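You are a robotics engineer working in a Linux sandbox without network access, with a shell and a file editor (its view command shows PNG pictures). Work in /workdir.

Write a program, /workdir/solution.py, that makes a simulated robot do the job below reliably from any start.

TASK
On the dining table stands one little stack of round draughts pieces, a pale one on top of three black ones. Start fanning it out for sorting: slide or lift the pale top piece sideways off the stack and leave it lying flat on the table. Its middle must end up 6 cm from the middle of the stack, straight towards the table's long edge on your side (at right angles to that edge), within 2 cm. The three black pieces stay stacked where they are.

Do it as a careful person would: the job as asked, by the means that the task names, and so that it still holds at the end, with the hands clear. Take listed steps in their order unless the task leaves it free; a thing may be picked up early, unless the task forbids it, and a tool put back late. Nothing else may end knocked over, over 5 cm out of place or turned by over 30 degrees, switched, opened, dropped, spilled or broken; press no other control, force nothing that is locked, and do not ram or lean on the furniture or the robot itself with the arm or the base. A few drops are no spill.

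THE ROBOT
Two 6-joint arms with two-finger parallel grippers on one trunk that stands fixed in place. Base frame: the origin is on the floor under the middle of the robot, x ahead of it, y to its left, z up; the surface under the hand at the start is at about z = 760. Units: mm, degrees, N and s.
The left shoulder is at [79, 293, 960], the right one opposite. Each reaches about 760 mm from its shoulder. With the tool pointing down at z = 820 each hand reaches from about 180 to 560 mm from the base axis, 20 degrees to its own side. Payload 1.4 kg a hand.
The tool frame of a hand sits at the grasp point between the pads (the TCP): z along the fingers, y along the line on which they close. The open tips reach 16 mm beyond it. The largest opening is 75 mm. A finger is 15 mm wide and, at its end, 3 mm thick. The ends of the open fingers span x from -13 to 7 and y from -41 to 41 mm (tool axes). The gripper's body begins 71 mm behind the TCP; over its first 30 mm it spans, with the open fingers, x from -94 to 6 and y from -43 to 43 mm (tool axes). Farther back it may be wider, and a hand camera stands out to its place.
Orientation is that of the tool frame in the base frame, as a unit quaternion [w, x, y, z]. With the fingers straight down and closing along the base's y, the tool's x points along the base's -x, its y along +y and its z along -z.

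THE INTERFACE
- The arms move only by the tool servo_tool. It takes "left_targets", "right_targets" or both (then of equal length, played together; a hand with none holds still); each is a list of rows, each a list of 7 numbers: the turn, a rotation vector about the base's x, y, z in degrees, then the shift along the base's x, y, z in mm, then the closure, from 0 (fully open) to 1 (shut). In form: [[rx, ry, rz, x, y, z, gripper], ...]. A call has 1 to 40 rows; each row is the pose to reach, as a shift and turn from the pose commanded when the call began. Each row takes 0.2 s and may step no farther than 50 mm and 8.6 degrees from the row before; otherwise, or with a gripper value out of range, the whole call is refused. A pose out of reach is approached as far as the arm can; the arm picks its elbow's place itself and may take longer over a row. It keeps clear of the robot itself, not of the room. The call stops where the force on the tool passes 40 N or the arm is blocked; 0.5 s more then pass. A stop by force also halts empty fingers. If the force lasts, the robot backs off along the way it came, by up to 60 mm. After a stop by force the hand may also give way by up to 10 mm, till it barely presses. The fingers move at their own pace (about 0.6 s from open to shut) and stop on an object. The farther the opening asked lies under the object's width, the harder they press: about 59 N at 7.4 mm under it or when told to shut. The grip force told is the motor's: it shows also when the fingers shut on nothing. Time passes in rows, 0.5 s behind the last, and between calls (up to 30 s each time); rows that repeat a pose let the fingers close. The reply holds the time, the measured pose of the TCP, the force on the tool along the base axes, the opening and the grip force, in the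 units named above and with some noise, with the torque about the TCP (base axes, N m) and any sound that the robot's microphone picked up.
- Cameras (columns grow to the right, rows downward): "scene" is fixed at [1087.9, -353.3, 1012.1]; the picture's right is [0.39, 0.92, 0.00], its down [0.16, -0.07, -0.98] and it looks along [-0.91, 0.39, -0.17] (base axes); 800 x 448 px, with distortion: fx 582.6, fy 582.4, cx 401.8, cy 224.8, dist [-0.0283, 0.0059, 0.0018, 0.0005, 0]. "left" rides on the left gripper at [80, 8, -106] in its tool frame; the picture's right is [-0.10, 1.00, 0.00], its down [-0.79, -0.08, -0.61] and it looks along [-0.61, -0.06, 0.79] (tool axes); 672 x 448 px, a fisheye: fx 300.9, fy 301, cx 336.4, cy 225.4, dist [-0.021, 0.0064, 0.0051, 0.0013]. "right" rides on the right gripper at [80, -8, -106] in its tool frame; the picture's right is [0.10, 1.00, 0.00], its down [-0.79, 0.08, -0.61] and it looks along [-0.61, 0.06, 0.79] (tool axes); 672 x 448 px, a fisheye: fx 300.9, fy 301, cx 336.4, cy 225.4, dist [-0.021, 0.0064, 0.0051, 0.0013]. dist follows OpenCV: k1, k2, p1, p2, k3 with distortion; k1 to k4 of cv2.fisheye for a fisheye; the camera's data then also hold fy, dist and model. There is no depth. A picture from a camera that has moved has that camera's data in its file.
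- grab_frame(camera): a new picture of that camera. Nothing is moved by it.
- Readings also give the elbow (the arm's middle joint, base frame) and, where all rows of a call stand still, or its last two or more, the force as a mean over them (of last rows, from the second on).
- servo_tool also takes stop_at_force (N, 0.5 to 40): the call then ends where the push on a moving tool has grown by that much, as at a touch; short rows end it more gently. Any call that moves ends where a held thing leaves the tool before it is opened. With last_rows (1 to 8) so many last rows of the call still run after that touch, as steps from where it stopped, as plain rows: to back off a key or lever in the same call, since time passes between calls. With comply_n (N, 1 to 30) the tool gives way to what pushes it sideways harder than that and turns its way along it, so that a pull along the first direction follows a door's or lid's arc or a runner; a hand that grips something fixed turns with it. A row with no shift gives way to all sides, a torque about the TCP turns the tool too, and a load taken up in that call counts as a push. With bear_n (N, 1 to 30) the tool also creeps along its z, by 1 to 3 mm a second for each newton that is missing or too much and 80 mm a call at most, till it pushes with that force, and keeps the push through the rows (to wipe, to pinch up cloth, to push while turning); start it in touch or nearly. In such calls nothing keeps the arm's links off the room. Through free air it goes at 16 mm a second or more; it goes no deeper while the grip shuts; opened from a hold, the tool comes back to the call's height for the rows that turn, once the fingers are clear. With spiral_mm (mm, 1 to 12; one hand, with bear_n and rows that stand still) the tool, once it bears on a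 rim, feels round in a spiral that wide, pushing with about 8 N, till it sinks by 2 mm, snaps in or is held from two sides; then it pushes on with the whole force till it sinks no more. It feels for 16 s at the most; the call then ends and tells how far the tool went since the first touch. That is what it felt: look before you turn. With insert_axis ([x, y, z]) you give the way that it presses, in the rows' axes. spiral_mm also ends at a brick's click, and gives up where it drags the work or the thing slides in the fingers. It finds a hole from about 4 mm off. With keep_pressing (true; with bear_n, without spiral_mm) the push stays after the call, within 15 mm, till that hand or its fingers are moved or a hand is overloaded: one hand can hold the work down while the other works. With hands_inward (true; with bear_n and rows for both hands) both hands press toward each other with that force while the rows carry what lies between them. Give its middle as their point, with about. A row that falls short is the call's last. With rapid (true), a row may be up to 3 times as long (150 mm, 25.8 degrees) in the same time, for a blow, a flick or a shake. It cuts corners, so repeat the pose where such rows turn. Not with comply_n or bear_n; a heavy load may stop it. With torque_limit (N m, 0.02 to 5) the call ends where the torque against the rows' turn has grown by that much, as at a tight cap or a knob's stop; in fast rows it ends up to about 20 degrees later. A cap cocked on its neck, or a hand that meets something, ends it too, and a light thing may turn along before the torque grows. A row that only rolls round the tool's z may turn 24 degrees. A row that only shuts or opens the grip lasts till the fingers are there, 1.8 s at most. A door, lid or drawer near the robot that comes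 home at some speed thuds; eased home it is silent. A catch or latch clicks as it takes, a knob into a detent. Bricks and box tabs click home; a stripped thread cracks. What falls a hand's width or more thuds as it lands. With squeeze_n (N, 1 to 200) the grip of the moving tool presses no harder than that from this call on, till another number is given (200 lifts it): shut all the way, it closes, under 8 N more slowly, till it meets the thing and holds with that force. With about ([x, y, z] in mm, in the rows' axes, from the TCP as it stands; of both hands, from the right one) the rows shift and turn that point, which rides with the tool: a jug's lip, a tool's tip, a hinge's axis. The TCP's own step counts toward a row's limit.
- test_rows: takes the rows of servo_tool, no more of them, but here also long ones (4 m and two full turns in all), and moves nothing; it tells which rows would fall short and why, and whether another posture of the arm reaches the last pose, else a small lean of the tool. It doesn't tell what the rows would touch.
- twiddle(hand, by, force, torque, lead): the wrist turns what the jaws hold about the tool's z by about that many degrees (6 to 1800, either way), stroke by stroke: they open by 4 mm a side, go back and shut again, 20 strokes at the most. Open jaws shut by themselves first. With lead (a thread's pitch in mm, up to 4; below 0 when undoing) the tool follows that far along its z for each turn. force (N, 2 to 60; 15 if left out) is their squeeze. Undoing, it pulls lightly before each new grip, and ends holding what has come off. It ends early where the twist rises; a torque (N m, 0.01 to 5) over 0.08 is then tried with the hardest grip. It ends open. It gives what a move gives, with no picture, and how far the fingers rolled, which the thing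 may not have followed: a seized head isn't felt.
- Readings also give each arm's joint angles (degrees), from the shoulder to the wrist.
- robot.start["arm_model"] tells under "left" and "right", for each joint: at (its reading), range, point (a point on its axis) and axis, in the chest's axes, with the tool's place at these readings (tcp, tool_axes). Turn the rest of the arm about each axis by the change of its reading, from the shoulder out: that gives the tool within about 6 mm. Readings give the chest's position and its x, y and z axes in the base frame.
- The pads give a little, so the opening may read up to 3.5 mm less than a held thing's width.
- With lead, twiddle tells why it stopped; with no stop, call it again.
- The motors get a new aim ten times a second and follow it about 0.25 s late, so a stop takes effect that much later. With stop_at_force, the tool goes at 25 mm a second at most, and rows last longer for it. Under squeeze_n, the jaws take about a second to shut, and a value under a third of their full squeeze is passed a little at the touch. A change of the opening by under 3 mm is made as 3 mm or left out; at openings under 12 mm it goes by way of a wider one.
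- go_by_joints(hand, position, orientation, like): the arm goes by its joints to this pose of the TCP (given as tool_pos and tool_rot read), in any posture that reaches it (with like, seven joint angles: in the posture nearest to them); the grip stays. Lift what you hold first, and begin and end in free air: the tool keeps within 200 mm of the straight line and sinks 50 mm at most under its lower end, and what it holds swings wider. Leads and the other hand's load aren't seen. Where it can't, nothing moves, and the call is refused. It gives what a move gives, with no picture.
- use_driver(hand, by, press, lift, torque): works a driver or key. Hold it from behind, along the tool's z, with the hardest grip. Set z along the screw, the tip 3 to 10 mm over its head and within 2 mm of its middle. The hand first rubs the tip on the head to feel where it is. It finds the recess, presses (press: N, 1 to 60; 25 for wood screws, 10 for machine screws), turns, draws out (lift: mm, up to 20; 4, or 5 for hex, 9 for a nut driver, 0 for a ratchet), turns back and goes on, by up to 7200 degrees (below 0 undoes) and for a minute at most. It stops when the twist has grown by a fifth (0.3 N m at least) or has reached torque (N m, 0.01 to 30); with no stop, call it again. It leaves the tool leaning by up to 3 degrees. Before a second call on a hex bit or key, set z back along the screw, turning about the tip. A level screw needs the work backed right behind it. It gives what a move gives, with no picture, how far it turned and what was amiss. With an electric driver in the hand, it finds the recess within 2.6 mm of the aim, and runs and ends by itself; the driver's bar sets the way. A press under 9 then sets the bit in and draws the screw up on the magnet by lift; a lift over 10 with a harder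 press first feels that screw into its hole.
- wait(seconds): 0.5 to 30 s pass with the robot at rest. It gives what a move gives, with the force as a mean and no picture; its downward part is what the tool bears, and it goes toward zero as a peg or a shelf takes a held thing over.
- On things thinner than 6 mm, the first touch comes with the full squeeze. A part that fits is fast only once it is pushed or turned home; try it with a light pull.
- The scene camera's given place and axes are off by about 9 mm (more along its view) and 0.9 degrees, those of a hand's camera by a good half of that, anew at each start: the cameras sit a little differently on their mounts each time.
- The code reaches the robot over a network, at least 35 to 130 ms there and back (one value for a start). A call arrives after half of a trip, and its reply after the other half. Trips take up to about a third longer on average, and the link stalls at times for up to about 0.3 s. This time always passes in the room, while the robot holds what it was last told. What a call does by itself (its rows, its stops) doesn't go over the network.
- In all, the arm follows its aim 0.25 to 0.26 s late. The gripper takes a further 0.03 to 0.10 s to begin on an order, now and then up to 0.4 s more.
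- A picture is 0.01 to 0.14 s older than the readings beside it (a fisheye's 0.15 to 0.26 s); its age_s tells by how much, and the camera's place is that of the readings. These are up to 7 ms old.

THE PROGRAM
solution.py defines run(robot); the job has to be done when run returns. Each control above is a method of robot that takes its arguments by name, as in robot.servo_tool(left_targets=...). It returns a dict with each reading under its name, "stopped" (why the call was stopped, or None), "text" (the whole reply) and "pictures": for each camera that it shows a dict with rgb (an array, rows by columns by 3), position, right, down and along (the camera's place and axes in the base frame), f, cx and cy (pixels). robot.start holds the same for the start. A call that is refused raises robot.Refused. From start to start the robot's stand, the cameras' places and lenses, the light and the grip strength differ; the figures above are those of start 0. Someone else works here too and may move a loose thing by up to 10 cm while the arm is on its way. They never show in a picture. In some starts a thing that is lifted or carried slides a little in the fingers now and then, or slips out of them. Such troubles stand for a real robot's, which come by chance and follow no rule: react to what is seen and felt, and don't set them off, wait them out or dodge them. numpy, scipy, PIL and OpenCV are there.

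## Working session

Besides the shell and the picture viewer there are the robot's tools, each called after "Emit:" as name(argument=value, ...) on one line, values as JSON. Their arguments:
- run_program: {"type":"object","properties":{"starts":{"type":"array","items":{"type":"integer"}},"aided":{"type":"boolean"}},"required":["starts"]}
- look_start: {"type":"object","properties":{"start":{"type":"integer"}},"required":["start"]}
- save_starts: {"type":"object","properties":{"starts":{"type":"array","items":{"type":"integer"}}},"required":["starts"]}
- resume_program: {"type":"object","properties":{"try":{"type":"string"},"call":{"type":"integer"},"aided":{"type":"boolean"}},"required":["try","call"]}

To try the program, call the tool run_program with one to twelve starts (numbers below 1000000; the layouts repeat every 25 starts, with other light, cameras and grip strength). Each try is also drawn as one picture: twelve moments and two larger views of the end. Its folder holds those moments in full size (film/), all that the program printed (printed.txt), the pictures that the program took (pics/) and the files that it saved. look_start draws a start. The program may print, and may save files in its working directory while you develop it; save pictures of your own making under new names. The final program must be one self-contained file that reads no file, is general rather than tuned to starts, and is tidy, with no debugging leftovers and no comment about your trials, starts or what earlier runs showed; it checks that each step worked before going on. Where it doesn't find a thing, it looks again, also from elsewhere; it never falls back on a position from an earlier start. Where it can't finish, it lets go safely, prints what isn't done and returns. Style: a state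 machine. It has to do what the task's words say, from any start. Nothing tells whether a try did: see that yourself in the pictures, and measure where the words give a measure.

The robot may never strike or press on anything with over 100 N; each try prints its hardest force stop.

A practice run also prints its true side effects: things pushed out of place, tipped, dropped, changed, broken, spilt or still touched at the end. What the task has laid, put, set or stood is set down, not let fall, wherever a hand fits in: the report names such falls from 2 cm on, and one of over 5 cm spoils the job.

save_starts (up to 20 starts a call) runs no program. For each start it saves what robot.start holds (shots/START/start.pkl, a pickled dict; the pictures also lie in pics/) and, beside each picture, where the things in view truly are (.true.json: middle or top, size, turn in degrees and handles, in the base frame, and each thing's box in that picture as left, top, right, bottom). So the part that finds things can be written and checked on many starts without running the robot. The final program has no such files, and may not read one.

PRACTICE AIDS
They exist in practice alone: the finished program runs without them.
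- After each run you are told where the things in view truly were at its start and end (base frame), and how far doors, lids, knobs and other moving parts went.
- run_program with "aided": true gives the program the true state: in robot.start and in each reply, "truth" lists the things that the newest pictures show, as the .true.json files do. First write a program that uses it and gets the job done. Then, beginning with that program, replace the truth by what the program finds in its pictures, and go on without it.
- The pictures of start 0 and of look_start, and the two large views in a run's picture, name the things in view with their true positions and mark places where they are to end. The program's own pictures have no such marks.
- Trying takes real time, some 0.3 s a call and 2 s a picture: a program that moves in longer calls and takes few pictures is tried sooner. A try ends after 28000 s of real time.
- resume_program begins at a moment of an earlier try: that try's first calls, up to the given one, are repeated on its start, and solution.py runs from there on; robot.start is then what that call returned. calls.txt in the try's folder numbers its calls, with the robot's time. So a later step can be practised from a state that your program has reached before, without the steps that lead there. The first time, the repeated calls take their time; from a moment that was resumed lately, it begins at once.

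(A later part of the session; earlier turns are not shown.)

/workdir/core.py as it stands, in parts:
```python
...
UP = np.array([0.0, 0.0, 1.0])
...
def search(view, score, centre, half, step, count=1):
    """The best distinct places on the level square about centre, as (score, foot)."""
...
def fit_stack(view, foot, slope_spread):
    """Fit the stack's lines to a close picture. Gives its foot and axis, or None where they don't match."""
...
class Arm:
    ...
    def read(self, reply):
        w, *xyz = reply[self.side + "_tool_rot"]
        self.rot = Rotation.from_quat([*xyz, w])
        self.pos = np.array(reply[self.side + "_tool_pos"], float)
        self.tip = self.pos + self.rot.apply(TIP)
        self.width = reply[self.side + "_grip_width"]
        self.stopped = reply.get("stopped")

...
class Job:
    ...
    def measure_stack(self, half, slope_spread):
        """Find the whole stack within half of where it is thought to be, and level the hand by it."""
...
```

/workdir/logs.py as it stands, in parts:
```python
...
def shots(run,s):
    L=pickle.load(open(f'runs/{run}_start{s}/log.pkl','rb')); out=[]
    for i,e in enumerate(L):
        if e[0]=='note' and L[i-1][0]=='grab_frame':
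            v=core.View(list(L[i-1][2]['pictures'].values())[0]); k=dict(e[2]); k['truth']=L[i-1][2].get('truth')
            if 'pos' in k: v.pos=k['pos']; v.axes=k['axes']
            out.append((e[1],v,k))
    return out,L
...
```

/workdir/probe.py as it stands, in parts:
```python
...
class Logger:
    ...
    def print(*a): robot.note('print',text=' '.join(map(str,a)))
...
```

```bash
cd /workdir && ls && cat core.py
```

```text
core.py
core_v1.py
data.py
det.py
edge.py
ev2.py
ev3.py
ev4.py
ev5.py
ev6.py
ev7.py
fit1.py
fit2.py
fits.pkl
geo.py
hom.py
lag.py
logs.py
mont.py
normals.pkl
p2.py
pd2.py
pdet.py
pics
probe.py
runs
shots
solution.py
start0
summ.py
tips.py
v
wrap.py
"""Lift the pale draughts piece off its stack and lay it 6 cm nearer the table's long edge.

The right hand does the work, guided by its own camera. Lengths are in mm, angles in degrees.
A "foot" is the middle of the underside of a piece or of the stack.
"""
from collections import Counter

import cv2
import numpy as np
from scipy import ndimage
from scipy.spatial.transform import Rotation

# The task
UP = np.array([0.0, 0.0, 1.0])
TABLE_Z = 760.0
RADIUS, THICK = 16.0, 9.0
DARK_HEIGHT = 3 * THICK
DISTANCE = 60.0
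GOAL_TOLERANCE = 12.0

# The robot
ARM_BASE = {"left": np.array([60.0, 300.0, 0.0]), "right": np.array([60.0, -300.0, 0.0])}
REACH = 670.0
OPENING = 75.0
TIP = np.array([6.0, 0.0, 16.0])  # between the fingertips' corners on the camera's side, in tool axes
FINGER_OUTLINE = np.array([[4, 4.3, -4], [1, 2.6, 16], [1, 0, 16], [-10, 0, 16], [-24, 0, 0]])
PARKING_SPOT = np.array([280.0, 380.0, 975.0])
SURVEY_SPOTS = np.array([[330.0, -70, 945], [380, -200, 945], [270, 30, 945], [370, -20, 975]])

# The grip
SQUEEZE = 15.0
READY_WIDTH = 50.0
GRIP_HEIGHT = 3.0  # of the fingertips over the pale piece's underside
CLEARANCE = 8.0  # of the carried piece over the dark ones


def unit(v):
    return v / np.linalg.norm(v, axis=-1, keepdims=True)


def flat(v):
    return v * [1, 1, 0]


def span(v):
    """Horizontal length of a vector."""
    return np.linalg.norm(flat(v), axis=-1)


def square_grid(half, step):
    return np.stack(np.meshgrid(*[np.arange(-half, half + 0.01, step)] * 2), -1).reshape(-1, 2)


# ---------------------------------------------------------------- pictures

def sample(image, uv):
    """The image's values at any array of pixel places."""
    points = uv.reshape(-1, 2).astype(np.float32)
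    padded = np.concatenate([points, np.zeros((-len(points) % 1024, 2), np.float32)])
    values = cv2.remap(image, padded.reshape(-1, 1024, 2), None, cv2.INTER_LINEAR,
                       borderMode=cv2.BORDER_REPLICATE)
    channels = image.shape[2:]
    return values.reshape((-1,) + channels)[:len(points)].reshape(uv.shape[:-1] + channels)


class View:
    """A picture with its camera."""

    def __init__(self, picture):
        self.rgb = cv2.GaussianBlur(np.asarray(picture["rgb"], np.float32), (0, 0), 0.7)
        self.grey = self.rgb[..., :2].mean(2)
        self.log_rgb, self.log_grey = np.log(self.rgb + 25), np.log(self.grey + 25)
        self.pos = np.array(picture["position"], float)
        self.axes = Rotation.from_matrix([picture["right"], picture["down"], picture["along"]]).as_matrix()
        self.f = np.array([picture["f"], picture.get("fy", picture["f"])])
        self.c = np.array([picture["cx"], picture["cy"]])
        self.k = np.array(picture.get("dist", [0] * 5), float)
        self.fisheye = picture.get("model") == "fisheye"

    def shift(self, turn, source, target):
        """Change the frame: turn about source, then put source at target."""
        self.pos = target + turn.apply(self.pos - source)
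        self.axes = turn.apply(self.axes)

    def project(self, points):
        x, y, z = np.moveaxis((points - self.pos) @ self.axes.T, -1, 0)
        k = self.k
        if self.fisheye:
            r = np.hypot(x, y) + 1e-9
            t = np.arctan2(r, z)
            gain = t * np.polyval([*k[3::-1], 1], t * t) / r
            return np.stack([x * gain, y * gain], -1) * self.f + self.c
        x, y = x / np.maximum(z, 1e-3), y / np.maximum(z, 1e-3)
        r2 = np.minimum(x * x + y * y, 4)
        gain = np.polyval([k[4], k[1], k[0], 1], r2)
        return np.stack([x * gain + 2 * k[2] * x * y + k[3] * (r2 + 2 * x * x),
                         y * gain + 2 * k[3] * x * y + k[2] * (r2 + 2 * y * y)], -1) * self.f + self.c

    def rays(self, uv):
        """Directions of a fisheye's pixels."""
        xy = (uv - self.c) / self.f
        t = d = np.linalg.norm(xy, axis=-1, keepdims=True) + 1e-9
        for _ in range(8):
            t = d / np.polyval([*self.k[3::-1], 1], t * t)
        return np.concatenate([xy * np.sin(t) / d, np.cos(t)], -1) @ self.axes

    def shows(self, points):
        uv = self.project(points)
        height, width = self.grey.shape
        inside = ((uv > 2) & (uv < [width - 3, height - 3])).all(-1)
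        return inside & (unit(points - self.pos) @ self.axes[2] > 0.5)

    def around(self, image, feet, front, side, z):
        """The image's values at offsets from each foot: toward the camera, sideways and up."""
        toward = unit(flat(self.pos - feet) + [1e-6, 0, 0])[:, None]
        front, side, z = (a.reshape(-1, 1) for a in np.broadcast_arrays(front, side, z))
        return sample(image, self.project(feet[:, None] + front * toward + side * np.cross(UP, toward) + z * UP))


# ---------------------------------------------------------------- the table's edge

def edge_votes(view):
    """For each heading, the longest border across it that has the bright table beyond and the robot before it."""
    x, y = np.meshgrid(np.arange(170.0, 900, 4), np.arange(-700.0, 700, 4), indexing="ij")
    points = np.stack([x, y, np.full_like(x, TABLE_Z)], -1)
    uv, seen = view.project(points), view.shows(points)
    if view.fisheye:  # leave out the hand's own fingers
        seen &= uv[..., 1] < 170 + 0.75 * np.maximum(abs(uv[..., 0] - view.c[0]) - 110, 0)
    plan = cv2.medianBlur(sample(view.log_rgb[..., 1].copy(), uv), 5)
    gx, gy = (ndimage.gaussian_filter(plan, 1.2, order=order) for order in ((1, 0), (0, 1)))
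    step = np.hypot(gx, gy)
    keep = ndimage.binary_erosion(seen, iterations=3) & (step > 0.04)
    x, y, gx, gy, step = (a[keep] for a in (x, y, gx, gy, step))
    votes = np.zeros(360)
    for heading in range(360):
        c, s = np.cos(np.radians(heading)), np.sin(np.radians(heading))
        away = x * c + y * s
        on = (gx * c + gy * s > 0.97 * step) & (away > 0) & (away < 400)
        counts = np.bincount((away[on] / 2).astype(int), np.minimum(step[on] / 0.1, 1), 200)
        votes[heading] = 8 * ndimage.gaussian_filter1d(counts.astype(float), 1.5).max()
    return votes


def edge_direction(views):
    """The direction straight toward the table's near edge, or None unless several views agree on it."""
    votes = np.array([edge_votes(view) for view in views])
    weights = np.array([1.0 if view.fisheye else 2.0 for view in views])
    total = ndimage.maximum_filter1d(np.minimum(votes, 450), 11, axis=1, mode="wrap").sum(0)
    window = (total.argmax() + np.arange(-10, 13)) % 360
    lengths = votes[:, window].max(1)
    rival = np.roll(total, -total.argmax())[25:-25].max()
    if (lengths > 170).sum() < 2 or total.max() < 1.15 * rival:
        return None
    headings = np.radians(window[votes[:, window].argmax(1)])
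    weights *= lengths * (lengths > 170)
    return -unit(np.array([weights @ np.cos(headings), weights @ np.sin(headings), 0]))


# ---------------------------------------------------------------- finding the pieces

def stack_score(view, feet):
    """How much each place looks like three dark pieces under a pale one."""
    def at(front, side, z):
        return view.around(view.log_grey, feet, front, side, z)

    angle = np.radians([-52, -25, 0, 25, 52])[:, None]
    front, side = RADIUS * np.cos(angle), RADIUS * np.sin(angle)
    dark = at(front, side, [5, 12, 18, 24]).reshape(-1, 5, 4)
    pale = at(front, side, 32)
    top = at([8, 0, 0, 0, -8], [0, -9, 0, 9, 0], 36)
    beside = at(0, [[-20], [20]], [17, 24]).reshape(-1, 2, 2).mean(2)
    level = dark.mean((1, 2)) + dark.std((1, 2))
    step = pale - dark[:, :, 3]
    parts = np.c_[np.minimum(step.mean(1) - step.std(1), pale.mean(1) - level),
                  top.mean(1) - top.std(1) - level,
                  beside - np.maximum(dark[:, [0, 4], 2:].mean(2), level[:, None])]
    score = (parts.min(1) + np.minimum(parts, 1.2).mean(1)) / 2
    return np.where(view.shows(feet + 20 * UP), score, -1)


def dark_score(view, feet):
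    """How much each place looks like three dark pieces with nothing on top."""
    def at(front, side, z):
        return view.around(view.log_grey, feet, front, side, z)

    def top_ring(radius):
        angle = np.radians(np.arange(90, 271, 18))
        return at(radius * np.cos(angle), radius * np.sin(angle), DARK_HEIGHT - 1)

    behind = top_ring(17.7) - np.minimum(top_ring(14.5), top_ring(12))
    beside = at(0, [[-18], [18]], [12, 17, 22]) - at(0, [[-14], [14]], [12, 17, 22])
    angle = np.radians([-45, -20, 0, 20, 45])[:, None]
    body = at(RADIUS * np.cos(angle), RADIUS * np.sin(angle), [5, 13, 21]).mean(1)
    return np.minimum(np.tanh(np.c_[behind, beside] / 0.5).mean(1), at(0, [-22, 22], 22).mean(1) - body)


def piece_score(view, feet):
    """How much each place looks like a pale piece lying flat."""
    angle = np.radians(np.arange(0, 360, 18))

    def ring(radius, z):
        return view.around(view.log_rgb, feet, radius * np.cos(angle), radius * np.sin(angle), z)

    def unlike(a, b):
        return np.tanh(np.linalg.norm(a - b, axis=-1) / 0.25).mean(1)

    outline = np.where(np.cos(angle) > 0.2, 0, THICK - 1)
    face, rim, close, wide = ring(9.5, THICK), ring(14.2, THICK), ring(18, outline), ring(22, outline)
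    colour = face.mean(1, keepdims=True)
    red, green, blue = colour[:, 0].T
    darker = np.median(wide[..., 1], 1) - green - 0.1
    off_colour = np.maximum([darker, 2 * (red - green - 0.25), blue - green + 0.08], 0).sum(0)
    score = unlike(rim, close) - 0.6 * unlike(close, wide) - 0.5 * unlike(face, colour) - 2 * off_colour
    return np.where(view.shows(feet), score, -1)


def search(view, score, centre, half, step, count=1):
    """The best distinct places on the level square about centre, as (score, foot)."""
    feet = centre + np.pad(square_grid(half, step), ((0, 0), (0, 1)))
    values, found = score(view, feet), []
    for _ in range(count):
        best = feet[values.argmax()]
        found.append((values.max(), best))
        values[np.linalg.norm(np.cross(feet - best, unit(best - view.pos)), axis=1) < 35] = -1
    return found


def stack_candidates(views):
    """Places where the stack may stand, those that most views support first."""
    middle = np.array([430.0, 0, TABLE_Z])
    peaks = [[(score, foot) for score, foot in search(view, stack_score, middle, 340, 4, 3)
              if score > 0.25 and 250 < span(foot - ARM_BASE["right"]) < REACH + 30] for view in views]

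    def support(peak):
        near = [[score for score, foot in others if span(foot - peak[1]) < 60] for others in peaks]
        return sum(max(scores, default=0) for scores in near) + peak[0] / 100

    places = []
    for _, foot in sorted(sum(peaks, []), key=support, reverse=True):
        if all(span(foot - place) > 70 for place in places):
            places.append(foot)
    return places


def find_piece(first, second, centre, half):
    """The pale piece's foot at centre's height, or None. Two views must agree, which rules out reflections."""
    best, found = 0.3, None
    for view, other in ((first, second), (second, first)):
        for _, rough in search(view, piece_score, centre, half, 2, 3):
            score, foot = search(view, piece_score, rough, 2, 0.5)[0]
            other_score, other_foot = search(other, piece_score, foot, 5, 0.5)[0]
            if min(score, other_score) > best:
                best, found = min(score, other_score), (foot + other_foot) / 2
    return found


# ---------------------------------------------------------------- measuring closely

BORDER, SIDE, GROOVE, RELIEF = range(4)


def stack_contour(view, state):
    """Pixels, normals and kinds of the stack's lines. state: a point 30 mm up its axis, and the axis's slopes."""
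    axis = unit(np.r_[state[3:], 1])
    toward = view.pos - state[:3]
    toward -= axis * (toward @ axis)
    limb = np.arccos(min(RADIUS / np.linalg.norm(toward), 0.95))
    toward = unit(toward)

    def arc(half, count):
        return np.radians(np.linspace(-half, half, count))

    def pixels(angle, radius, z):
        return view.project(state[:3] + np.outer(radius * np.cos(angle), toward)
                            + np.outer(radius * np.sin(angle), np.cross(axis, toward)) + np.outer(z - 30, axis))

    heights = np.array([3, 4.5, 6, 11.5, 13, 14.5, 16, 20.5, 22, 23.5, 25])
    lines = [(arc(66, 29), RADIUS, 27.5, BORDER),
             (-limb, RADIUS, heights, SIDE), (limb, RADIUS, heights, SIDE),
             (arc(58, 15), RADIUS, 8.45, GROOVE), (arc(58, 15), RADIUS, 17.45, GROOVE),
             (np.pi + arc(62, 21), 12.8, 36.0, RELIEF), (arc(62, 11), 6.4, 35.7, RELIEF)]
    angle, radius, z, kind = np.concatenate([np.broadcast_arrays(*line) for line in lines], 1)
    upright, radial = kind == SIDE, (kind == SIDE) | (kind == RELIEF)
    points = pixels(angle, radius, z)
    normals = unit(pixels(angle + 0.01 * ~upright, radius, z + 0.1 * upright) - points)[:, ::-1] * [-1, 1]
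    normals *= np.sign(((pixels(angle, radius + radial, z + ~radial) - points) * normals).sum(1))[:, None]
    return points, normals, kind.astype(int)


def find_lines(view, points, normals, kind, reach):
    """How far along its normal each line shows in the picture (pixels), and how clearly (0 to 1)."""
    steps = np.arange(-reach - 2, reach + 2.01, 0.25)
    across, along = points[:, None] + normals[:, None] * steps[:, None], normals[:, None, ::-1] * [1, -1]
    profile = sum(sample(view.grey, across + k * along) for k in (-1, 0, 1)) / 3
    before, after = profile[:, :-16], profile[:, 16:]
    rise = profile[:, 11:-5] - profile[:, 5:-11]
    dip = np.minimum(before, after) / 2 + (before + after) / 4 - profile[:, 8:-8]
    response = np.where(kind[:, None] < GROOVE, rise, dip)
    peak = response.argmax(1)
    inner = np.clip(peak, 1, response.shape[1] - 2)
    a, b, c = (response[np.arange(len(kind)), inner + k] for k in (-1, 0, 1))
    offset = steps[8 + inner] + 0.25 * np.clip((a - c) / (2 * (a - 2 * b + c) - 1e-9), -1, 1)
    return offset, np.clip(b / np.array([40, 40, 8, 20])[kind], 0, 1) * (peak == inner)


def fit_stack(view, foot, slope_spread):
    """Fit the stack's lines to a close picture. Gives its foot and axis, or None where they don't match."""
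    state = np.r_[foot + 30 * UP, 0, 0]
    for turn, reach in enumerate([7, 5, 4, 4, 3, 2, 1.5]):
        points, normals, kind = stack_contour(view, state)
        misfit, clear = find_lines(view, points, normals, kind, reach)
        rough = turn < 2
        slopes = np.array([((stack_contour(view, state + nudge)[0] - points) * normals).sum(1) * 1e3
                           for nudge in np.eye(5) * 1e-3]).T
        stiffness = np.r_[[1e-3] * 3, [(0.3 / (0.002 if rough else slope_spread)) ** 2] * 2]
        change = np.zeros(5)
        for scale in np.geomspace(reach, 0.5, 8):
< truncated lines 352-404 >
...tart)
        self.aim_pos, self.aim_rot = self.pos, self.rot

    def read(self, reply):
        w, *xyz = reply[self.side + "_tool_rot"]
        self.rot = Rotation.from_quat([*xyz, w])
        self.pos = np.array(reply[self.side + "_tool_pos"], float)
        self.tip = self.pos + self.rot.apply(TIP)
        self.width = reply[self.side + "_grip_width"]
        self.stopped = reply.get("stopped")

    @property
    def aim(self):
        return self.aim_pos + self.aim_rot.apply(TIP)

    @property
    def holds_piece(self):
        return abs(self.width - 2 * RADIUS + 1) < 5

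    def outward(self, point):
        return unit(flat(point - ARM_BASE[self.side]))

    def local_axes(self, point):
        """Rows: outward from the arm's base, to the left, up."""
        return np.array([self.outward(point), np.cross(UP, self.outward(point)), UP])

    def lean_for(self, point):
        """How far the fingers must lean outward to reach the table at this point."""
        return np.clip(25 + (span(point - ARM_BASE[self.side]) - 550) / 6, 25, 45)

    def attitude(self, point, lean):
        """Fingers down, leaning outward and closing level."""
        x, y, _ = self.outward(point)
        return self.level.inv() * Rotation.from_euler("ZY", [np.degrees(np.arctan2(y, x)), 180 - lean], degrees=True)

    def move(self, tip, rot=None, step=15.0, **options):
        """Aim the fingertips at a point, along a straight line in rows of the given length."""
        rot = self.aim_rot if rot is None else rot
        pos = tip - rot.apply(TIP)
        whole = np.r_[(rot * self.aim_rot.inv()).as_rotvec(degrees=True), pos - self.aim_pos]
        count = max(np.linalg.norm(whole[:3]) / 6, np.linalg.norm(whole[3:]) / step)
        count = int(np.clip(np.ceil(count), 1, 38))
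        rows = [[*(whole * min(i / count, 1)).tolist(), self.closure] for i in range(1, count + 3)]
        self.read(self.robot.servo_tool(**{self.side + "_targets": rows}, **options))
        self.aim_pos, self.aim_rot = (self.pos, self.rot) if self.stopped else (pos, rot)

    def is_at(self, tip, tolerance):
        return (abs(self.local_axes(tip) @ (tip - self.tip)) < tolerance).all()

    def nudge(self, tip, rot=None, step=5.0):
        """Move the aim on by what is still missing, since the soft joints stop short of it."""
        lead, missing = self.aim - self.tip, tip - self.tip
        if abs(missing[2]) > 1.5 and lead[2] * np.sign(missing[2]) < 2:
            lead[2] = 2 * np.sign(missing[2])
        self.move(tip + np.clip(lead, -18, 18), rot, step)

    def settle(self, tip, rot, tolerance, tries):
        for _ in range(tries):
            if self.is_at(tip, tolerance):
                break
            self.nudge(tip, rot)

    def relax(self):
        """Aim where the hand is, so that no joint slips on when the fingers move."""
        self.move(self.tip + UP, self.rot, step=30)

    def set_width(self, width):
        self.closure = 1 - width / OPENING
        for _ in range(3):
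            before = self.width
            self.move(self.aim, squeeze_n=SQUEEZE)
            if abs(self.width - width) < 3 or abs(self.width - before) < 1:
                break

    def look(self):
        view = View(self.robot.grab_frame(camera=self.side)["pictures"][self.side])
        view.shift(self.rot.inv(), self.pos, np.zeros(3))
        tips = find_fingertips(view, self.width) if self.width > OPENING - 2 else None
        if tips is not None:
            self.seen_tips.append(tips)
        view.shift(self.level * self.rot, np.median(self.seen_tips or [TIP], axis=0), self.tip)
        return view


# ---------------------------------------------------------------- the job

class Unfinished(Exception):
    pass


class Job:
    """A state machine: each state is a method that returns the next one, or None when the job is done."""

    MOST_VISITS = 10

    def __init__(self, robot):
        self.robot = robot
        self.arm = Arm(robot, "right")
        self.visits = Counter()
        self.views = [View(picture) for picture in robot.start["pictures"].values()]
        self.toward_edge = None
        self.candidates = []
        self.stack = None  # the dark pieces' foot
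        self.piece = None  # the pale piece's foot
        self.offset = None  # from the fingertips to the foot of the piece that they hold
        self.centred = True  # whether the pale piece lies squarely on the stack

    def run(self):
        state = self.make_room
        try:
            while state:
                self.visits[state.__name__] += 1
                if self.visits[state.__name__] > self.MOST_VISITS:
                    raise Unfinished(f"the step '{state.__name__}' kept failing")
                state = state()
        except (Unfinished, self.robot.Refused) as reason:
            print(f"Not done: the pale piece isn't confirmed at its place beside an intact stack ({reason}).")
            self.let_go()

    # -- helpers

    @property
    def goal(self):
        return self.stack + DISTANCE * self.toward_edge

    def working_attitude(self, point):
        return self.arm.attitude(point, self.arm.lean_for(point))

    def hover(self, point, back, height, step=15.0):
        self.arm.move(point - back * self.arm.outward(point) + height * UP, self.working_attitude(point), step)

    def grip_point(self):
        """Where the fingertips belong: their slanting ends cover the pale piece's rim and clear the dark one's."""
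        back = 2.5 / np.tan(np.radians(self.arm.lean_for(self.piece)))
        return self.piece - back * self.arm.outward(self.piece) + GRIP_HEIGHT * UP

    def scene_view(self):
        return View(self.robot.grab_frame(camera="scene")["pictures"]["scene"])

    def measure_stack(self, half, slope_spread):
        """Find the whole stack within half of where it is thought to be, and level the hand by it."""
        view, foot = self.arm.look(), self.stack
        if half:
            foot = search(view, stack_score, foot, half, max(1, half / 45))[0][1]
        fit = fit_stack(view, foot, slope_spread)
        if fit is None or abs(fit[0][2] - TABLE_Z) > 50 or fit[1][2] < 0.96:
            return False
        foot, axis = fit
        turn = Rotation.from_rotvec(np.cross(axis, UP))
        self.arm.level = turn * self.arm.level
        self.stack = self.arm.tip + turn.apply(foot - self.arm.tip)
        self.piece, self.centred = self.stack + DARK_HEIGHT * UP, True
        return True

    def rise(self, height):
        """Go straight up until the fingertips are this high over the table."""
        table = TABLE_Z if self.stack is None else self.stack[2]
        if self.arm.tip[2] < table + height:
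            self.arm.move(flat(self.arm.tip) + (table + height + 8) * UP, step=8)

    def touch_down(self, tip):
        """Sink gently toward a point until something bears the hand. Gives how far above the point that was."""
        arm, rot = self.arm, self.working_attitude(tip)
        arm.move(tip + 4 * UP, rot, step=5)
        for _ in range(10):
            if arm.stopped:
                break
            before = arm.tip[2]
            arm.move(flat(arm.aim + 0.5 * (tip - arm.tip)) + (arm.aim[2] - 4) * UP, rot, step=2)
            if before - arm.tip[2] < 0.8 and arm.tip[2] - arm.aim[2] > 13:
                break
        return arm.tip[2] - tip[2]

    def let_go(self):
        """Put down what may be held, open the hand and take it clear."""
        try:
            if self.arm.closure == 1 and self.arm.holds_piece:
                self.touch_down(flat(self.arm.tip) + (self.stack[2] + GRIP_HEIGHT) * UP)
                self.arm.relax()
                self.arm.set_width(READY_WIDTH)
            self.rise(140)
        except self.robot.Refused as reason:
            print(f"The hand couldn't be taken clear: {reason}")

    # -- states

    def make_room(self):
        """Take the idle arm out of the working arm's way."""
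        idle = Arm(self.robot, "left")
        for _ in range(2):
            idle.move(PARKING_SPOT, idle.attitude(PARKING_SPOT, 0), step=25)
            if idle.is_at(PARKING_SPOT, 40):
                return self.survey
        raise Unfinished("the left arm can't make room")

    def survey(self):
        """Look over the table, each time from another spot, for its edge and for the stack."""
        spot = SURVEY_SPOTS[(self.visits["survey"] - 1) % len(SURVEY_SPOTS)]
        self.rise(100)
        self.arm.move(spot, self.arm.attitude(spot, 0), step=25)
        fresh = [self.arm.look(), self.scene_view()]
        self.views += fresh
        if self.toward_edge is None:
            self.toward_edge = edge_direction(self.views)
        self.candidates = stack_candidates(self.views if self.visits["survey"] == 1 else fresh)[:2]
        return self.survey if self.toward_edge is None else self.choose

    def choose(self):
        """Take up the likeliest place that hasn't been looked at closely."""
        if not self.candidates:
            return self.survey
        self.stack = self.candidates.pop(0)
        return self.approach

    def approach(self):
        """Come down over the stack in stages and measure it anew at each."""
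        self.rise(60)
        self.arm.set_width(OPENING)
        for back, height, half, slope_spread in ((70, 150, 120, 0.001), (25, 85, 45, 0.08), (5, 48, 20, 0.015)):
            expected = self.stack
            self.hover(self.stack, back, height)
            if self.arm.stopped or not self.measure_stack(half, slope_spread):
                self.rise(100)
                return self.choose if half > 100 else self.approach
            if span(self.stack - ARM_BASE["right"]) > REACH:
                raise Unfinished("the stack is out of reach")
            if span(self.stack - expected) > 60:
                return self.approach
        return self.align if self.arm.seen_tips else self.approach

    def align(self):
        """Bring the fingertips to either side of the pale piece, just above the dark ones."""
        arm = self.arm
        for _ in range(8):
            arm.settle(self.grip_point(), self.working_attitude(self.piece), [2.2, 1.2, 1.1], 14)
            arm.relax()
            if self.centred and not self.measure_stack(14, 0.006):
                return self.approach
            if arm.width > READY_WIDTH + 3 and arm.is_at(self.grip_point(), [6, 3, 6]):
                arm.set_width(READY_WIDTH)
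                if self.centred and not self.measure_stack(8, 0.006):
                    return self.approach
            if arm.is_at(self.grip_point(), [2.8, 1.6, 1.6]):
                return self.grip
        return self.approach if self.centred else self.check

    def grip(self):
        """Close lightly, then make sure that the fingers are on the pale piece alone."""
        arm = self.arm
        arm.set_width(0)
        felt = arm.tip[2] - self.grip_point()[2]
        measured = not self.centred or self.measure_stack(0, 0.002)
        seen = arm.tip[2] - self.grip_point()[2]
        if arm.holds_piece and measured and -2.5 < min(felt, seen) and seen < 3.5:
            self.offset = self.piece - arm.tip
            self.offset -= arm.local_axes(self.piece)[1] * (arm.local_axes(self.piece)[1] @ self.offset)
            return self.lift
        arm.set_width(READY_WIDTH)
        return self.align if arm.holds_piece or measured else self.check

    def lift(self):
        """Raise the piece just clear of the dark ones."""
        arm = self.arm
        lifted = arm.tip + CLEARANCE * UP
        arm.move(lifted + 5 * UP, step=4)
        for _ in range(5):
            if not arm.holds_piece or arm.stopped:
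                return self.release
            if arm.tip[2] > lifted[2] - 2:
                return self.carry
            arm.nudge(lifted, step=3)
        raise Unfinished("the piece didn't come off the stack")

    def carry(self):
        """Take the piece level across to above its place."""
        arm = self.arm
        target = self.goal - self.offset + (DARK_HEIGHT + CLEARANCE) * UP
        for _ in range(6):
            missing = flat(target - arm.tip)
            if span(missing) < 6:
                return self.set_down
            ahead = flat(arm.tip) + unit(missing) * min(span(missing), 22) + target[2] * UP
            arm.nudge(ahead, self.working_attitude(ahead), step=7)
            if not arm.holds_piece or arm.stopped:
                return self.release
        raise Unfinished("the hand didn't get to the goal")

    def set_down(self):
        """Lower the piece until the table bears it."""
        self.touch_down(self.goal - self.offset)
        return self.release

    def release(self):
        """Open the fingers where they are and draw them up."""
        if self.arm.holds_piece and self.arm.tip[2] + self.offset[2] > self.stack[2] + 5:
            self.touch_down(flat(self.arm.tip) + (self.stack[2] - self.offset[2]) * UP)
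        self.arm.relax()
        self.arm.set_width(READY_WIDTH)
        if self.arm.width < READY_WIDTH - 5:
            return self.release
        self.rise(55)
        self.arm.set_width(OPENING)
        return self.check

    def check(self):
        """With the hand clear, measure where the pale piece and the dark ones lie."""
        arm = self.arm
        self.rise(55)
        axes = arm.local_axes(self.goal)
        for shift in ([0, 0, 0], [-90, 0, 30], [-20, -110, 30], [-20, 110, 30], [50, 0, 30]):
            views = []
            for offset, lean in (([0, -15, 75], 20), ([-15, 20, 115], 15)):
                spot = self.goal + np.add(offset, shift) @ axes
                arm.move(spot, arm.attitude(spot, lean + arm.lean_for(spot) - 25))
                views.append(arm.look())
            self.piece = find_piece(*views, self.goal + flat(np.array(shift) @ axes), 130)
            on_stack = find_piece(*views, self.stack + DARK_HEIGHT * UP, 20)
            if self.piece is not None and span(self.piece - self.stack) > 2 * RADIUS - 4:
                return self.judge(views)
            if on_stack is not None:
                self.piece, self.centred = on_stack, False
                self.hover(self.piece, 5, 25)
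                return self.align
        return self.survey

    def judge(self, views):
        """Finish if all is as asked; otherwise go on to put the piece right."""
        score, dark = max((search(view, dark_score, self.stack, 20, 0.5)[0] for view in views), key=lambda s: s[0])
        miss = span(self.piece - self.goal)
        if miss > GOAL_TOLERANCE:
            return self.slide
        if score < 0.5 or span(dark - self.stack) > 10:
            raise Unfinished("the dark pieces don't look as they stood")
        print(f"Done: the pale piece lies flat, {span(self.piece - dark):.0f} mm from the stack "
              f"and {miss:.0f} mm from its goal.")
        return None

    def slide(self):
        raise Unfinished("the piece lies elsewhere")


def run(robot):
    Job(robot).run()
```

```bash
cd /workdir && cat wrap.py logs.py ev7.py; ls runs
```

```text
# ---- practice only
class Logger:
    def __init__(s,r): s.r=r; s.start=r.start; s.Refused=r.Refused; s.log=[('start',{},r.start)]
    def note(s,tag,**k): s.log.append(('note',tag,k))
    def __getattr__(s,n):
        def f(**k):
            o=getattr(s.r,n)(**k); s.log.append((n,k,o)); return o
        return f
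def run(robot):
    import pickle,functools
    robot=Logger(robot); job=JOB(robot); cur=['']
    for n in 'make_room survey choose approach align grip lift carry set_down release check slide'.split():
        def w(f,n=n):
            @functools.wraps(f)
            def g():
                cur[0]=n; robot.log.append(('state',n,dict(tip=job.arm.tip,stack=job.stack,piece=job.piece,offset=job.offset,edge=job.toward_edge))); return f()
            return g
        if hasattr(job,n): setattr(job,n,w(getattr(job,n)))
    look=job.arm.look
    def look2():
        v=look(); robot.note(cur[0],pos=v.pos,axes=v.axes,tip=job.arm.tip,foot=job.stack,width=job.arm.width); return v
    job.arm.look=look2
    try: job.run()
    finally: pickle.dump(robot.log,open('log.pkl','wb'))
JOB=Job
import pickle,numpy as np,cv2,core
def shots(run,s):
    L=pickle.load(open(f'runs/{run}_start{s}/log.pkl','rb')); out=[]
    for i,e in enumerate(L):
        if e[0]=='note' and L[i-1][0]=='grab_frame':
            v=core.View(list(L[i-1][2]['pictures'].values())[0]); k=dict(e[2]); k['truth']=L[i-1][2].get('truth')
            if 'pos' in k: v.pos=k['pos']; v.axes=k['axes']
            out.append((e[1],v,k))
    return out,L
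def sheet(ims,cols,name='v/a.png'):
    ims=list(ims); ims+=[ims[0]*0]*(-len(ims)%cols)
    cv2.imwrite(name,np.vstack([np.hstack(ims[i:i+cols]) for i in range(0,len(ims),cols)])[...,::-1].clip(0,255).astype(np.uint8))
from logs import *
from core import *
import core_v1,time,data
np.set_printoptions(precision=1,suppress=True,linewidth=200)
N={}
for s in range(2,14):
    S,L=shots('008',s); line='%2d'%s; fr=[e for e in L if e[0]=='grab_frame']
    for i,(t,v,k) in enumerate(S):
        if t in('look','near','hover','closed') :
            sp=dict(look=.001,near=.08,hover=.015,closed=.002)[t]
            f=k['foot'] if t=='closed' else search(v,stack_score,k['foot'],60,1.5)[0][1]
            t0=time.time(); r=fit_stack(v,f,sp); dt=time.time()-t0
            if r is None: line+=' | None'; continue
            c,a,q=core_v1.fit_stack(v,f,max(sp,.002)); rel=lambda c,a:Rotation.from_rotvec(np.cross(a,UP)).apply(c-k['tip'])
            line+=' | %s %s'%(rel(r[0],r[1])-rel(c-30*a,a),np.degrees(r[1]-a)[:2])
    D={t:(v,k) for t,v,k in S}; foot=D['c1'][1]['foot']
    p=find_piece(D['c1'][0],D['c2'][0],foot-[40,40,0],130); q=find_piece(D['c1'][0],D['c2'][0],foot+27*UP,20)
    print(line,'%.2f'%dt,None if p is None else p-foot,q)
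for s in range(40):
    d=pickle.load(open(f'shots/{s}/start.pkl','rb')); P=list(d['pictures'].values()); n=edge_direction([View(p) for p in P])
    print(None if n is None else round(np.degrees(np.arctan2(-n[1],-n[0])),1),end=' ')
003_start0
004_start0
004_start1
005_start0
005_start1
005_start2
005_start3
006_start0
006_start1
006_start10
006_start11
006_start2
006_start3
006_start4
006_start5
006_start6
006_start7
006_start8
006_start9
007_start0
007_start1
008_start10
008_start11
008_start12
008_start13
008_start2
008_start3
008_start4
008_start5
008_start6
008_start7
008_start8
008_start9
009_start13
009_start9
```

```bash
cd /workdir && sed -n 270,345p core.py
```

```text
    def arc(half, count):
        return np.radians(np.linspace(-half, half, count))

    def pixels(angle, radius, z):
        return view.project(state[:3] + np.outer(radius * np.cos(angle), toward)
                            + np.outer(radius * np.sin(angle), np.cross(axis, toward)) + np.outer(z - 30, axis))

    heights = np.array([3, 4.5, 6, 11.5, 13, 14.5, 16, 20.5, 22, 23.5, 25])
    lines = [(arc(66, 29), RADIUS, 27.5, BORDER),
             (-limb, RADIUS, heights, SIDE), (limb, RADIUS, heights, SIDE),
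             (arc(58, 15), RADIUS, 8.45, GROOVE), (arc(58, 15), RADIUS, 17.45, GROOVE),
             (np.pi + arc(62, 21), 12.8, 36.0, RELIEF), (arc(62, 11), 6.4, 35.7, RELIEF)]
    angle, radius, z, kind = np.concatenate([np.broadcast_arrays(*line) for line in lines], 1)
    upright, radial = kind == SIDE, (kind == SIDE) | (kind == RELIEF)
    points = pixels(angle, radius, z)
    normals = unit(pixels(angle + 0.01 * ~upright, radius, z + 0.1 * upright) - points)[:, ::-1] * [-1, 1]
    normals *= np.sign(((pixels(angle, radius + radial, z + ~radial) - points) * normals).sum(1))[:, None]
    return points, normals, kind.astype(int)


def find_lines(view, points, normals, kind, reach):
    """How far along its normal each line shows in the picture (pixels), and how clearly (0 to 1)."""
    steps = np.arange(-reach - 2, reach + 2.01, 0.25)
    across, along = points[:, None] + normals[:, None] * steps[:, None], normals[:, None, ::-1] * [1, -1]
    profile = sum(sample(view.grey, across + k * along) for k in (-1, 0, 1)) / 3
    before, after = profile[:, :-16], profile[:, 16:]
    rise = profile[:, 11:-5] - profile[:, 5:-11]
    dip = np.minimum(before, after) / 2 + (before + after) / 4 - profile[:, 8:-8]
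    response = np.where(kind[:, None] < GROOVE, rise, dip)
    peak = response.argmax(1)
    inner = np.clip(peak, 1, response.shape[1] - 2)
    a, b, c = (response[np.arange(len(kind)), inner + k] for k in (-1, 0, 1))
    offset = steps[8 + inner] + 0.25 * np.clip((a - c) / (2 * (a - 2 * b + c) - 1e-9), -1, 1)
    return offset, np.clip(b / np.array([40, 40, 8, 20])[kind], 0, 1) * (peak == inner)


def fit_stack(view, foot, slope_spread):
    """Fit the stack's lines to a close picture. Gives its foot and axis, or None where they don't match."""
    state = np.r_[foot + 30 * UP, 0, 0]
    for turn, reach in enumerate([7, 5, 4, 4, 3, 2, 1.5]):
        points, normals, kind = stack_contour(view, state)
        misfit, clear = find_lines(view, points, normals, kind, reach)
        rough = turn < 2
        slopes = np.array([((stack_contour(view, state + nudge)[0] - points) * normals).sum(1) * 1e3
                           for nudge in np.eye(5) * 1e-3]).T
        stiffness = np.r_[[1e-3] * 3, [(0.3 / (0.002 if rough else slope_spread)) ** 2] * 2]
        change = np.zeros(5)
        for scale in np.geomspace(reach, 0.5, 8):
            weight = clear ** 2 * ((kind < GROOVE) | (not rough)) / (1 + ((misfit - slopes @ change) / scale) ** 2)
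            change = np.linalg.solve((slopes.T * weight) @ slopes + np.diag(stiffness),
                                     (slopes.T * weight) @ misfit - stiffness * state * [0, 0, 0, 1, 1])
        state = state + change
    matched = (abs(misfit - slopes @ change) < 0.8) & (clear > 0.25)
    shares = np.bincount(kind, matched) / np.bincount(kind)
    if shares[BORDER] < 0.6 or shares.sum() < 1.4:
        return None
    axis = unit(np.r_[state[3:], 1])
    # Bright surroundings eat into the dark outline, so that the stack looks a little farther than it is.
    return view.pos + 0.977 * (state[:3] - view.pos) - 30 * axis, axis


def find_fingertips(view, width):
    """The point between the fingertips, from a view given in tool axes; None if they aren't clear."""
    red, ends = view.rgb[..., 0].copy(), []
    for side in (-1, 1):
        nodes = view.project((FINGER_OUTLINE + [0, width / 2, 0]) * [1, side, 1])
        points, normals = [], []
        for a, b, count in zip(nodes, nodes[1:], (10, 4, 5, 8)):
            points += [a + (b - a) * (i + 0.5) / count for i in range(count)]
            normals += [unit(b - a)[::-1] * [-side, side]] * count

        def contrast(shifts, gap):
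            places, step = points + shifts[:, None], gap * np.array(normals)
            return sample(red, places + step) - sample(red, places - step)

        shifts = square_grid(26, 1)
```

```bash
cd /workdir && sed -n 345,385p core.py
```

```text
        shifts = square_grid(26, 1)
        score = np.tanh(contrast(shifts, 1.5) / 30).mean(1)
        if score.max() < 0.55:
            return None
        shifts = shifts[score.argmax()] + square_grid(1.5, 0.1)
        ends.append(nodes[1:3].mean(0) + shifts[contrast(shifts, 0.75).mean(1).argmax()])
    rays = view.rays(np.array(ends))
    rays /= np.hypot(rays[:, 0], rays[:, 2])[:, None]
    return view.pos + rays.mean(0) * (width + 4.5) / (rays[1, 1] - rays[0, 1])


# ---------------------------------------------------------------- an arm

class Arm:
    """Moves the point between the fingertips and keeps track of where the motors aim.

    The readings are off by some mm and degrees. The hand's pictures are therefore given relative to the
    fingertips as the camera sees them, and turned by `level`, which stands the stack upright.
    """

    def __init__(self, robot, side):
        self.robot, self.side = robot, side
        self.level = Rotation.identity()
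        self.seen_tips = []
        self.closure = 0.0
        self.read(robot.start)
        self.aim_pos, self.aim_rot = self.pos, self.rot

    def read(self, reply):
        w, *xyz = reply[self.side + "_tool_rot"]
        self.rot = Rotation.from_quat([*xyz, w])
        self.pos = np.array(reply[self.side + "_tool_pos"], float)
        self.tip = self.pos + self.rot.apply(TIP)
        self.width = reply[self.side + "_grip_width"]
        self.stopped = reply.get("stopped")

    @property
    def aim(self):
        return self.aim_pos + self.aim_rot.apply(TIP)

    @property
```

```bash
cd /workdir && cat > ev8.py <<'E'
from logs import *
from core import *
import core_v1,time,data
np.set_printoptions(precision=1,suppress=True,linewidth=200)
for run,s in [('007',0),('007',1)]+[('008',s) for s in range(2,14)]:
    S,L=shots(run,s); line='%2d'%s
    for i,(t,v,k) in enumerate(S):
        if t in('look','closed') :
            f=k['foot'] if t=='closed' else search(v,stack_score,k['foot'],60,1.5)[0][1]
            for sp in ((.001,.02,.05) if t=='look' else (.002,.006,.015,.03)):
                r=fit_stack(v,f,sp)
                if r is None: line+=' | None'; continue
                rel=lambda c,a:Rotation.from_rotvec(np.cross(a,UP)).apply(c-k['tip'])
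                if t=='look': line+=' | %s'%(np.degrees(r[1])[:2])
                else: line+=' | %.1f %s'%(-rel(*r)[2],np.degrees(r[1])[:2])
    print(line)
E
python ev8.py
```

```text
 0 | [-0.  0.] | [-2.1  2.6] | [ 5.6 10. ] | None | 33.5 [-1.5  1.3] | 34.1 [-2.4  1.6] | 35.2 [-3.6  1.7]
 1 | [-0. -0.] | [-1.3 -2.3] | [-1.6 -2.8] | 31.5 [ 0.  -0.1] | 31.6 [ 0.1 -0.3] | 31.6 [ 0.1 -0.4] | 31.6 [ 0.1 -0.4]
 2 | [-0. -0.] | [-0.7 -0.6] | [-0.9 -0.8] | 32.6 [ 0.2 -0.3] | 32.8 [ 0.4 -0.9] | 32.8 [ 0.5 -1.2] | 32.8 [ 0.5 -1.2]
 3 | [0. 0.] | [2.6 3.1] | [3.9 4.2] | 29.6 [-0.   0.1] | 29.5 [-0.3  0.8] | 29.5 [-0.5  1.2] | 29.5 [-0.5  1.2]
 4 | None | [-4.  2.] | [-4.3  2. ] | 29.4 [ 0.  -0.2] | 29.8 [-0.1 -0.7] | 29.9 [-0.2 -1. ] | 30.0 [-0.2 -1.1]
 5 | [-0.  0.] | [-0.1  2.3] | [0.2 2.9] | 29.6 [-0.1  0.1] | 29.6 [-0.4  0.4] | 29.6 [-0.5  0.5] | 29.6 [-0.5  0.6]
 6 | [-0.  0.] | [-0.2  4.3] | [-11.8  -8. ] | 27.4 [-0.  -0.1] | 27.6 [-0.1 -0.4] | 27.8 [-0.2 -0.7] | 27.8 [-0.2 -0.7]
 7 | [-0.  0.] | [2.8 5.5] | [4.4 8. ] | 28.4 [ 0.3 -0.1] | 28.8 [ 1.5 -0.7] | 29.1 [ 2. -1.] | 29.1 [ 2. -1.]
 8 | [ 0. -0.] | [-0.2 -3.3] | [-10.2 -11.8] | None | 29.1 [ 1.6 -1.8] | 29.1 [ 1.8 -2.2] | 29.1 [ 1.9 -2.3]
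 9 | [ 0. -0.] | [-0.6 -1.6] | [-1.2 -2.3] | 24.0 [ 0.  -0.1] | 24.1 [-0.1 -0.2] | 24.3 [-0.4 -0.3] | 24.3 [-0.4 -0.3]
10 | [ 0. -0.] | [ 0.4 -0.4] | [ 0.3 -0.4] | 28.3 [-0.2  0.2] | 28.2 [-0.6  0.6] | 28.2 [-0.6  0.7] | 28.2 [-0.7  0.7]
11 | [-0.  0.] | [-1.5  6.3] | [-0.7  8.3] | 31.5 [-0.1  0.1] | 31.4 [-0.2  0.2] | 31.4 [-0.3  0.4] | 31.3 [-0.3  0.4]
12 | [-0.  0.] | [4.2 4.9] | [7.  7.2] | 24.3 [-0.  -0.1] | 24.5 [-0.8  0.7] | 24.6 [-1.5  1.2] | 24.6 [-1.6  1.3]
13 | [ 0. -0.] | [ 0.1 -1.4] | [ 0.1 -1.5] | 31.9 [-0.3  0.2] | 31.5 [-1.1  1. ] | 31.5 [-1.3  1.2] | 31.5 [-1.3  1.3]
```

```bash
cd /workdir && python - <<'E'
s=open('core.py').read()
s=s.replace("fit = fit_stack(view, foot, slope_spread)\n","fit = fit_stack(view, foot, slope_spread) or fit_stack(view, foot, 0.025)\n")
s=s.replace("self.measure_stack(0, 0.002)","self.measure_stack(0, 0.006)")
open('core.py','w').write(s)
E
cat core.py wrap.py > solution.py; python -c "import solution"
```

```text
(no output)
```

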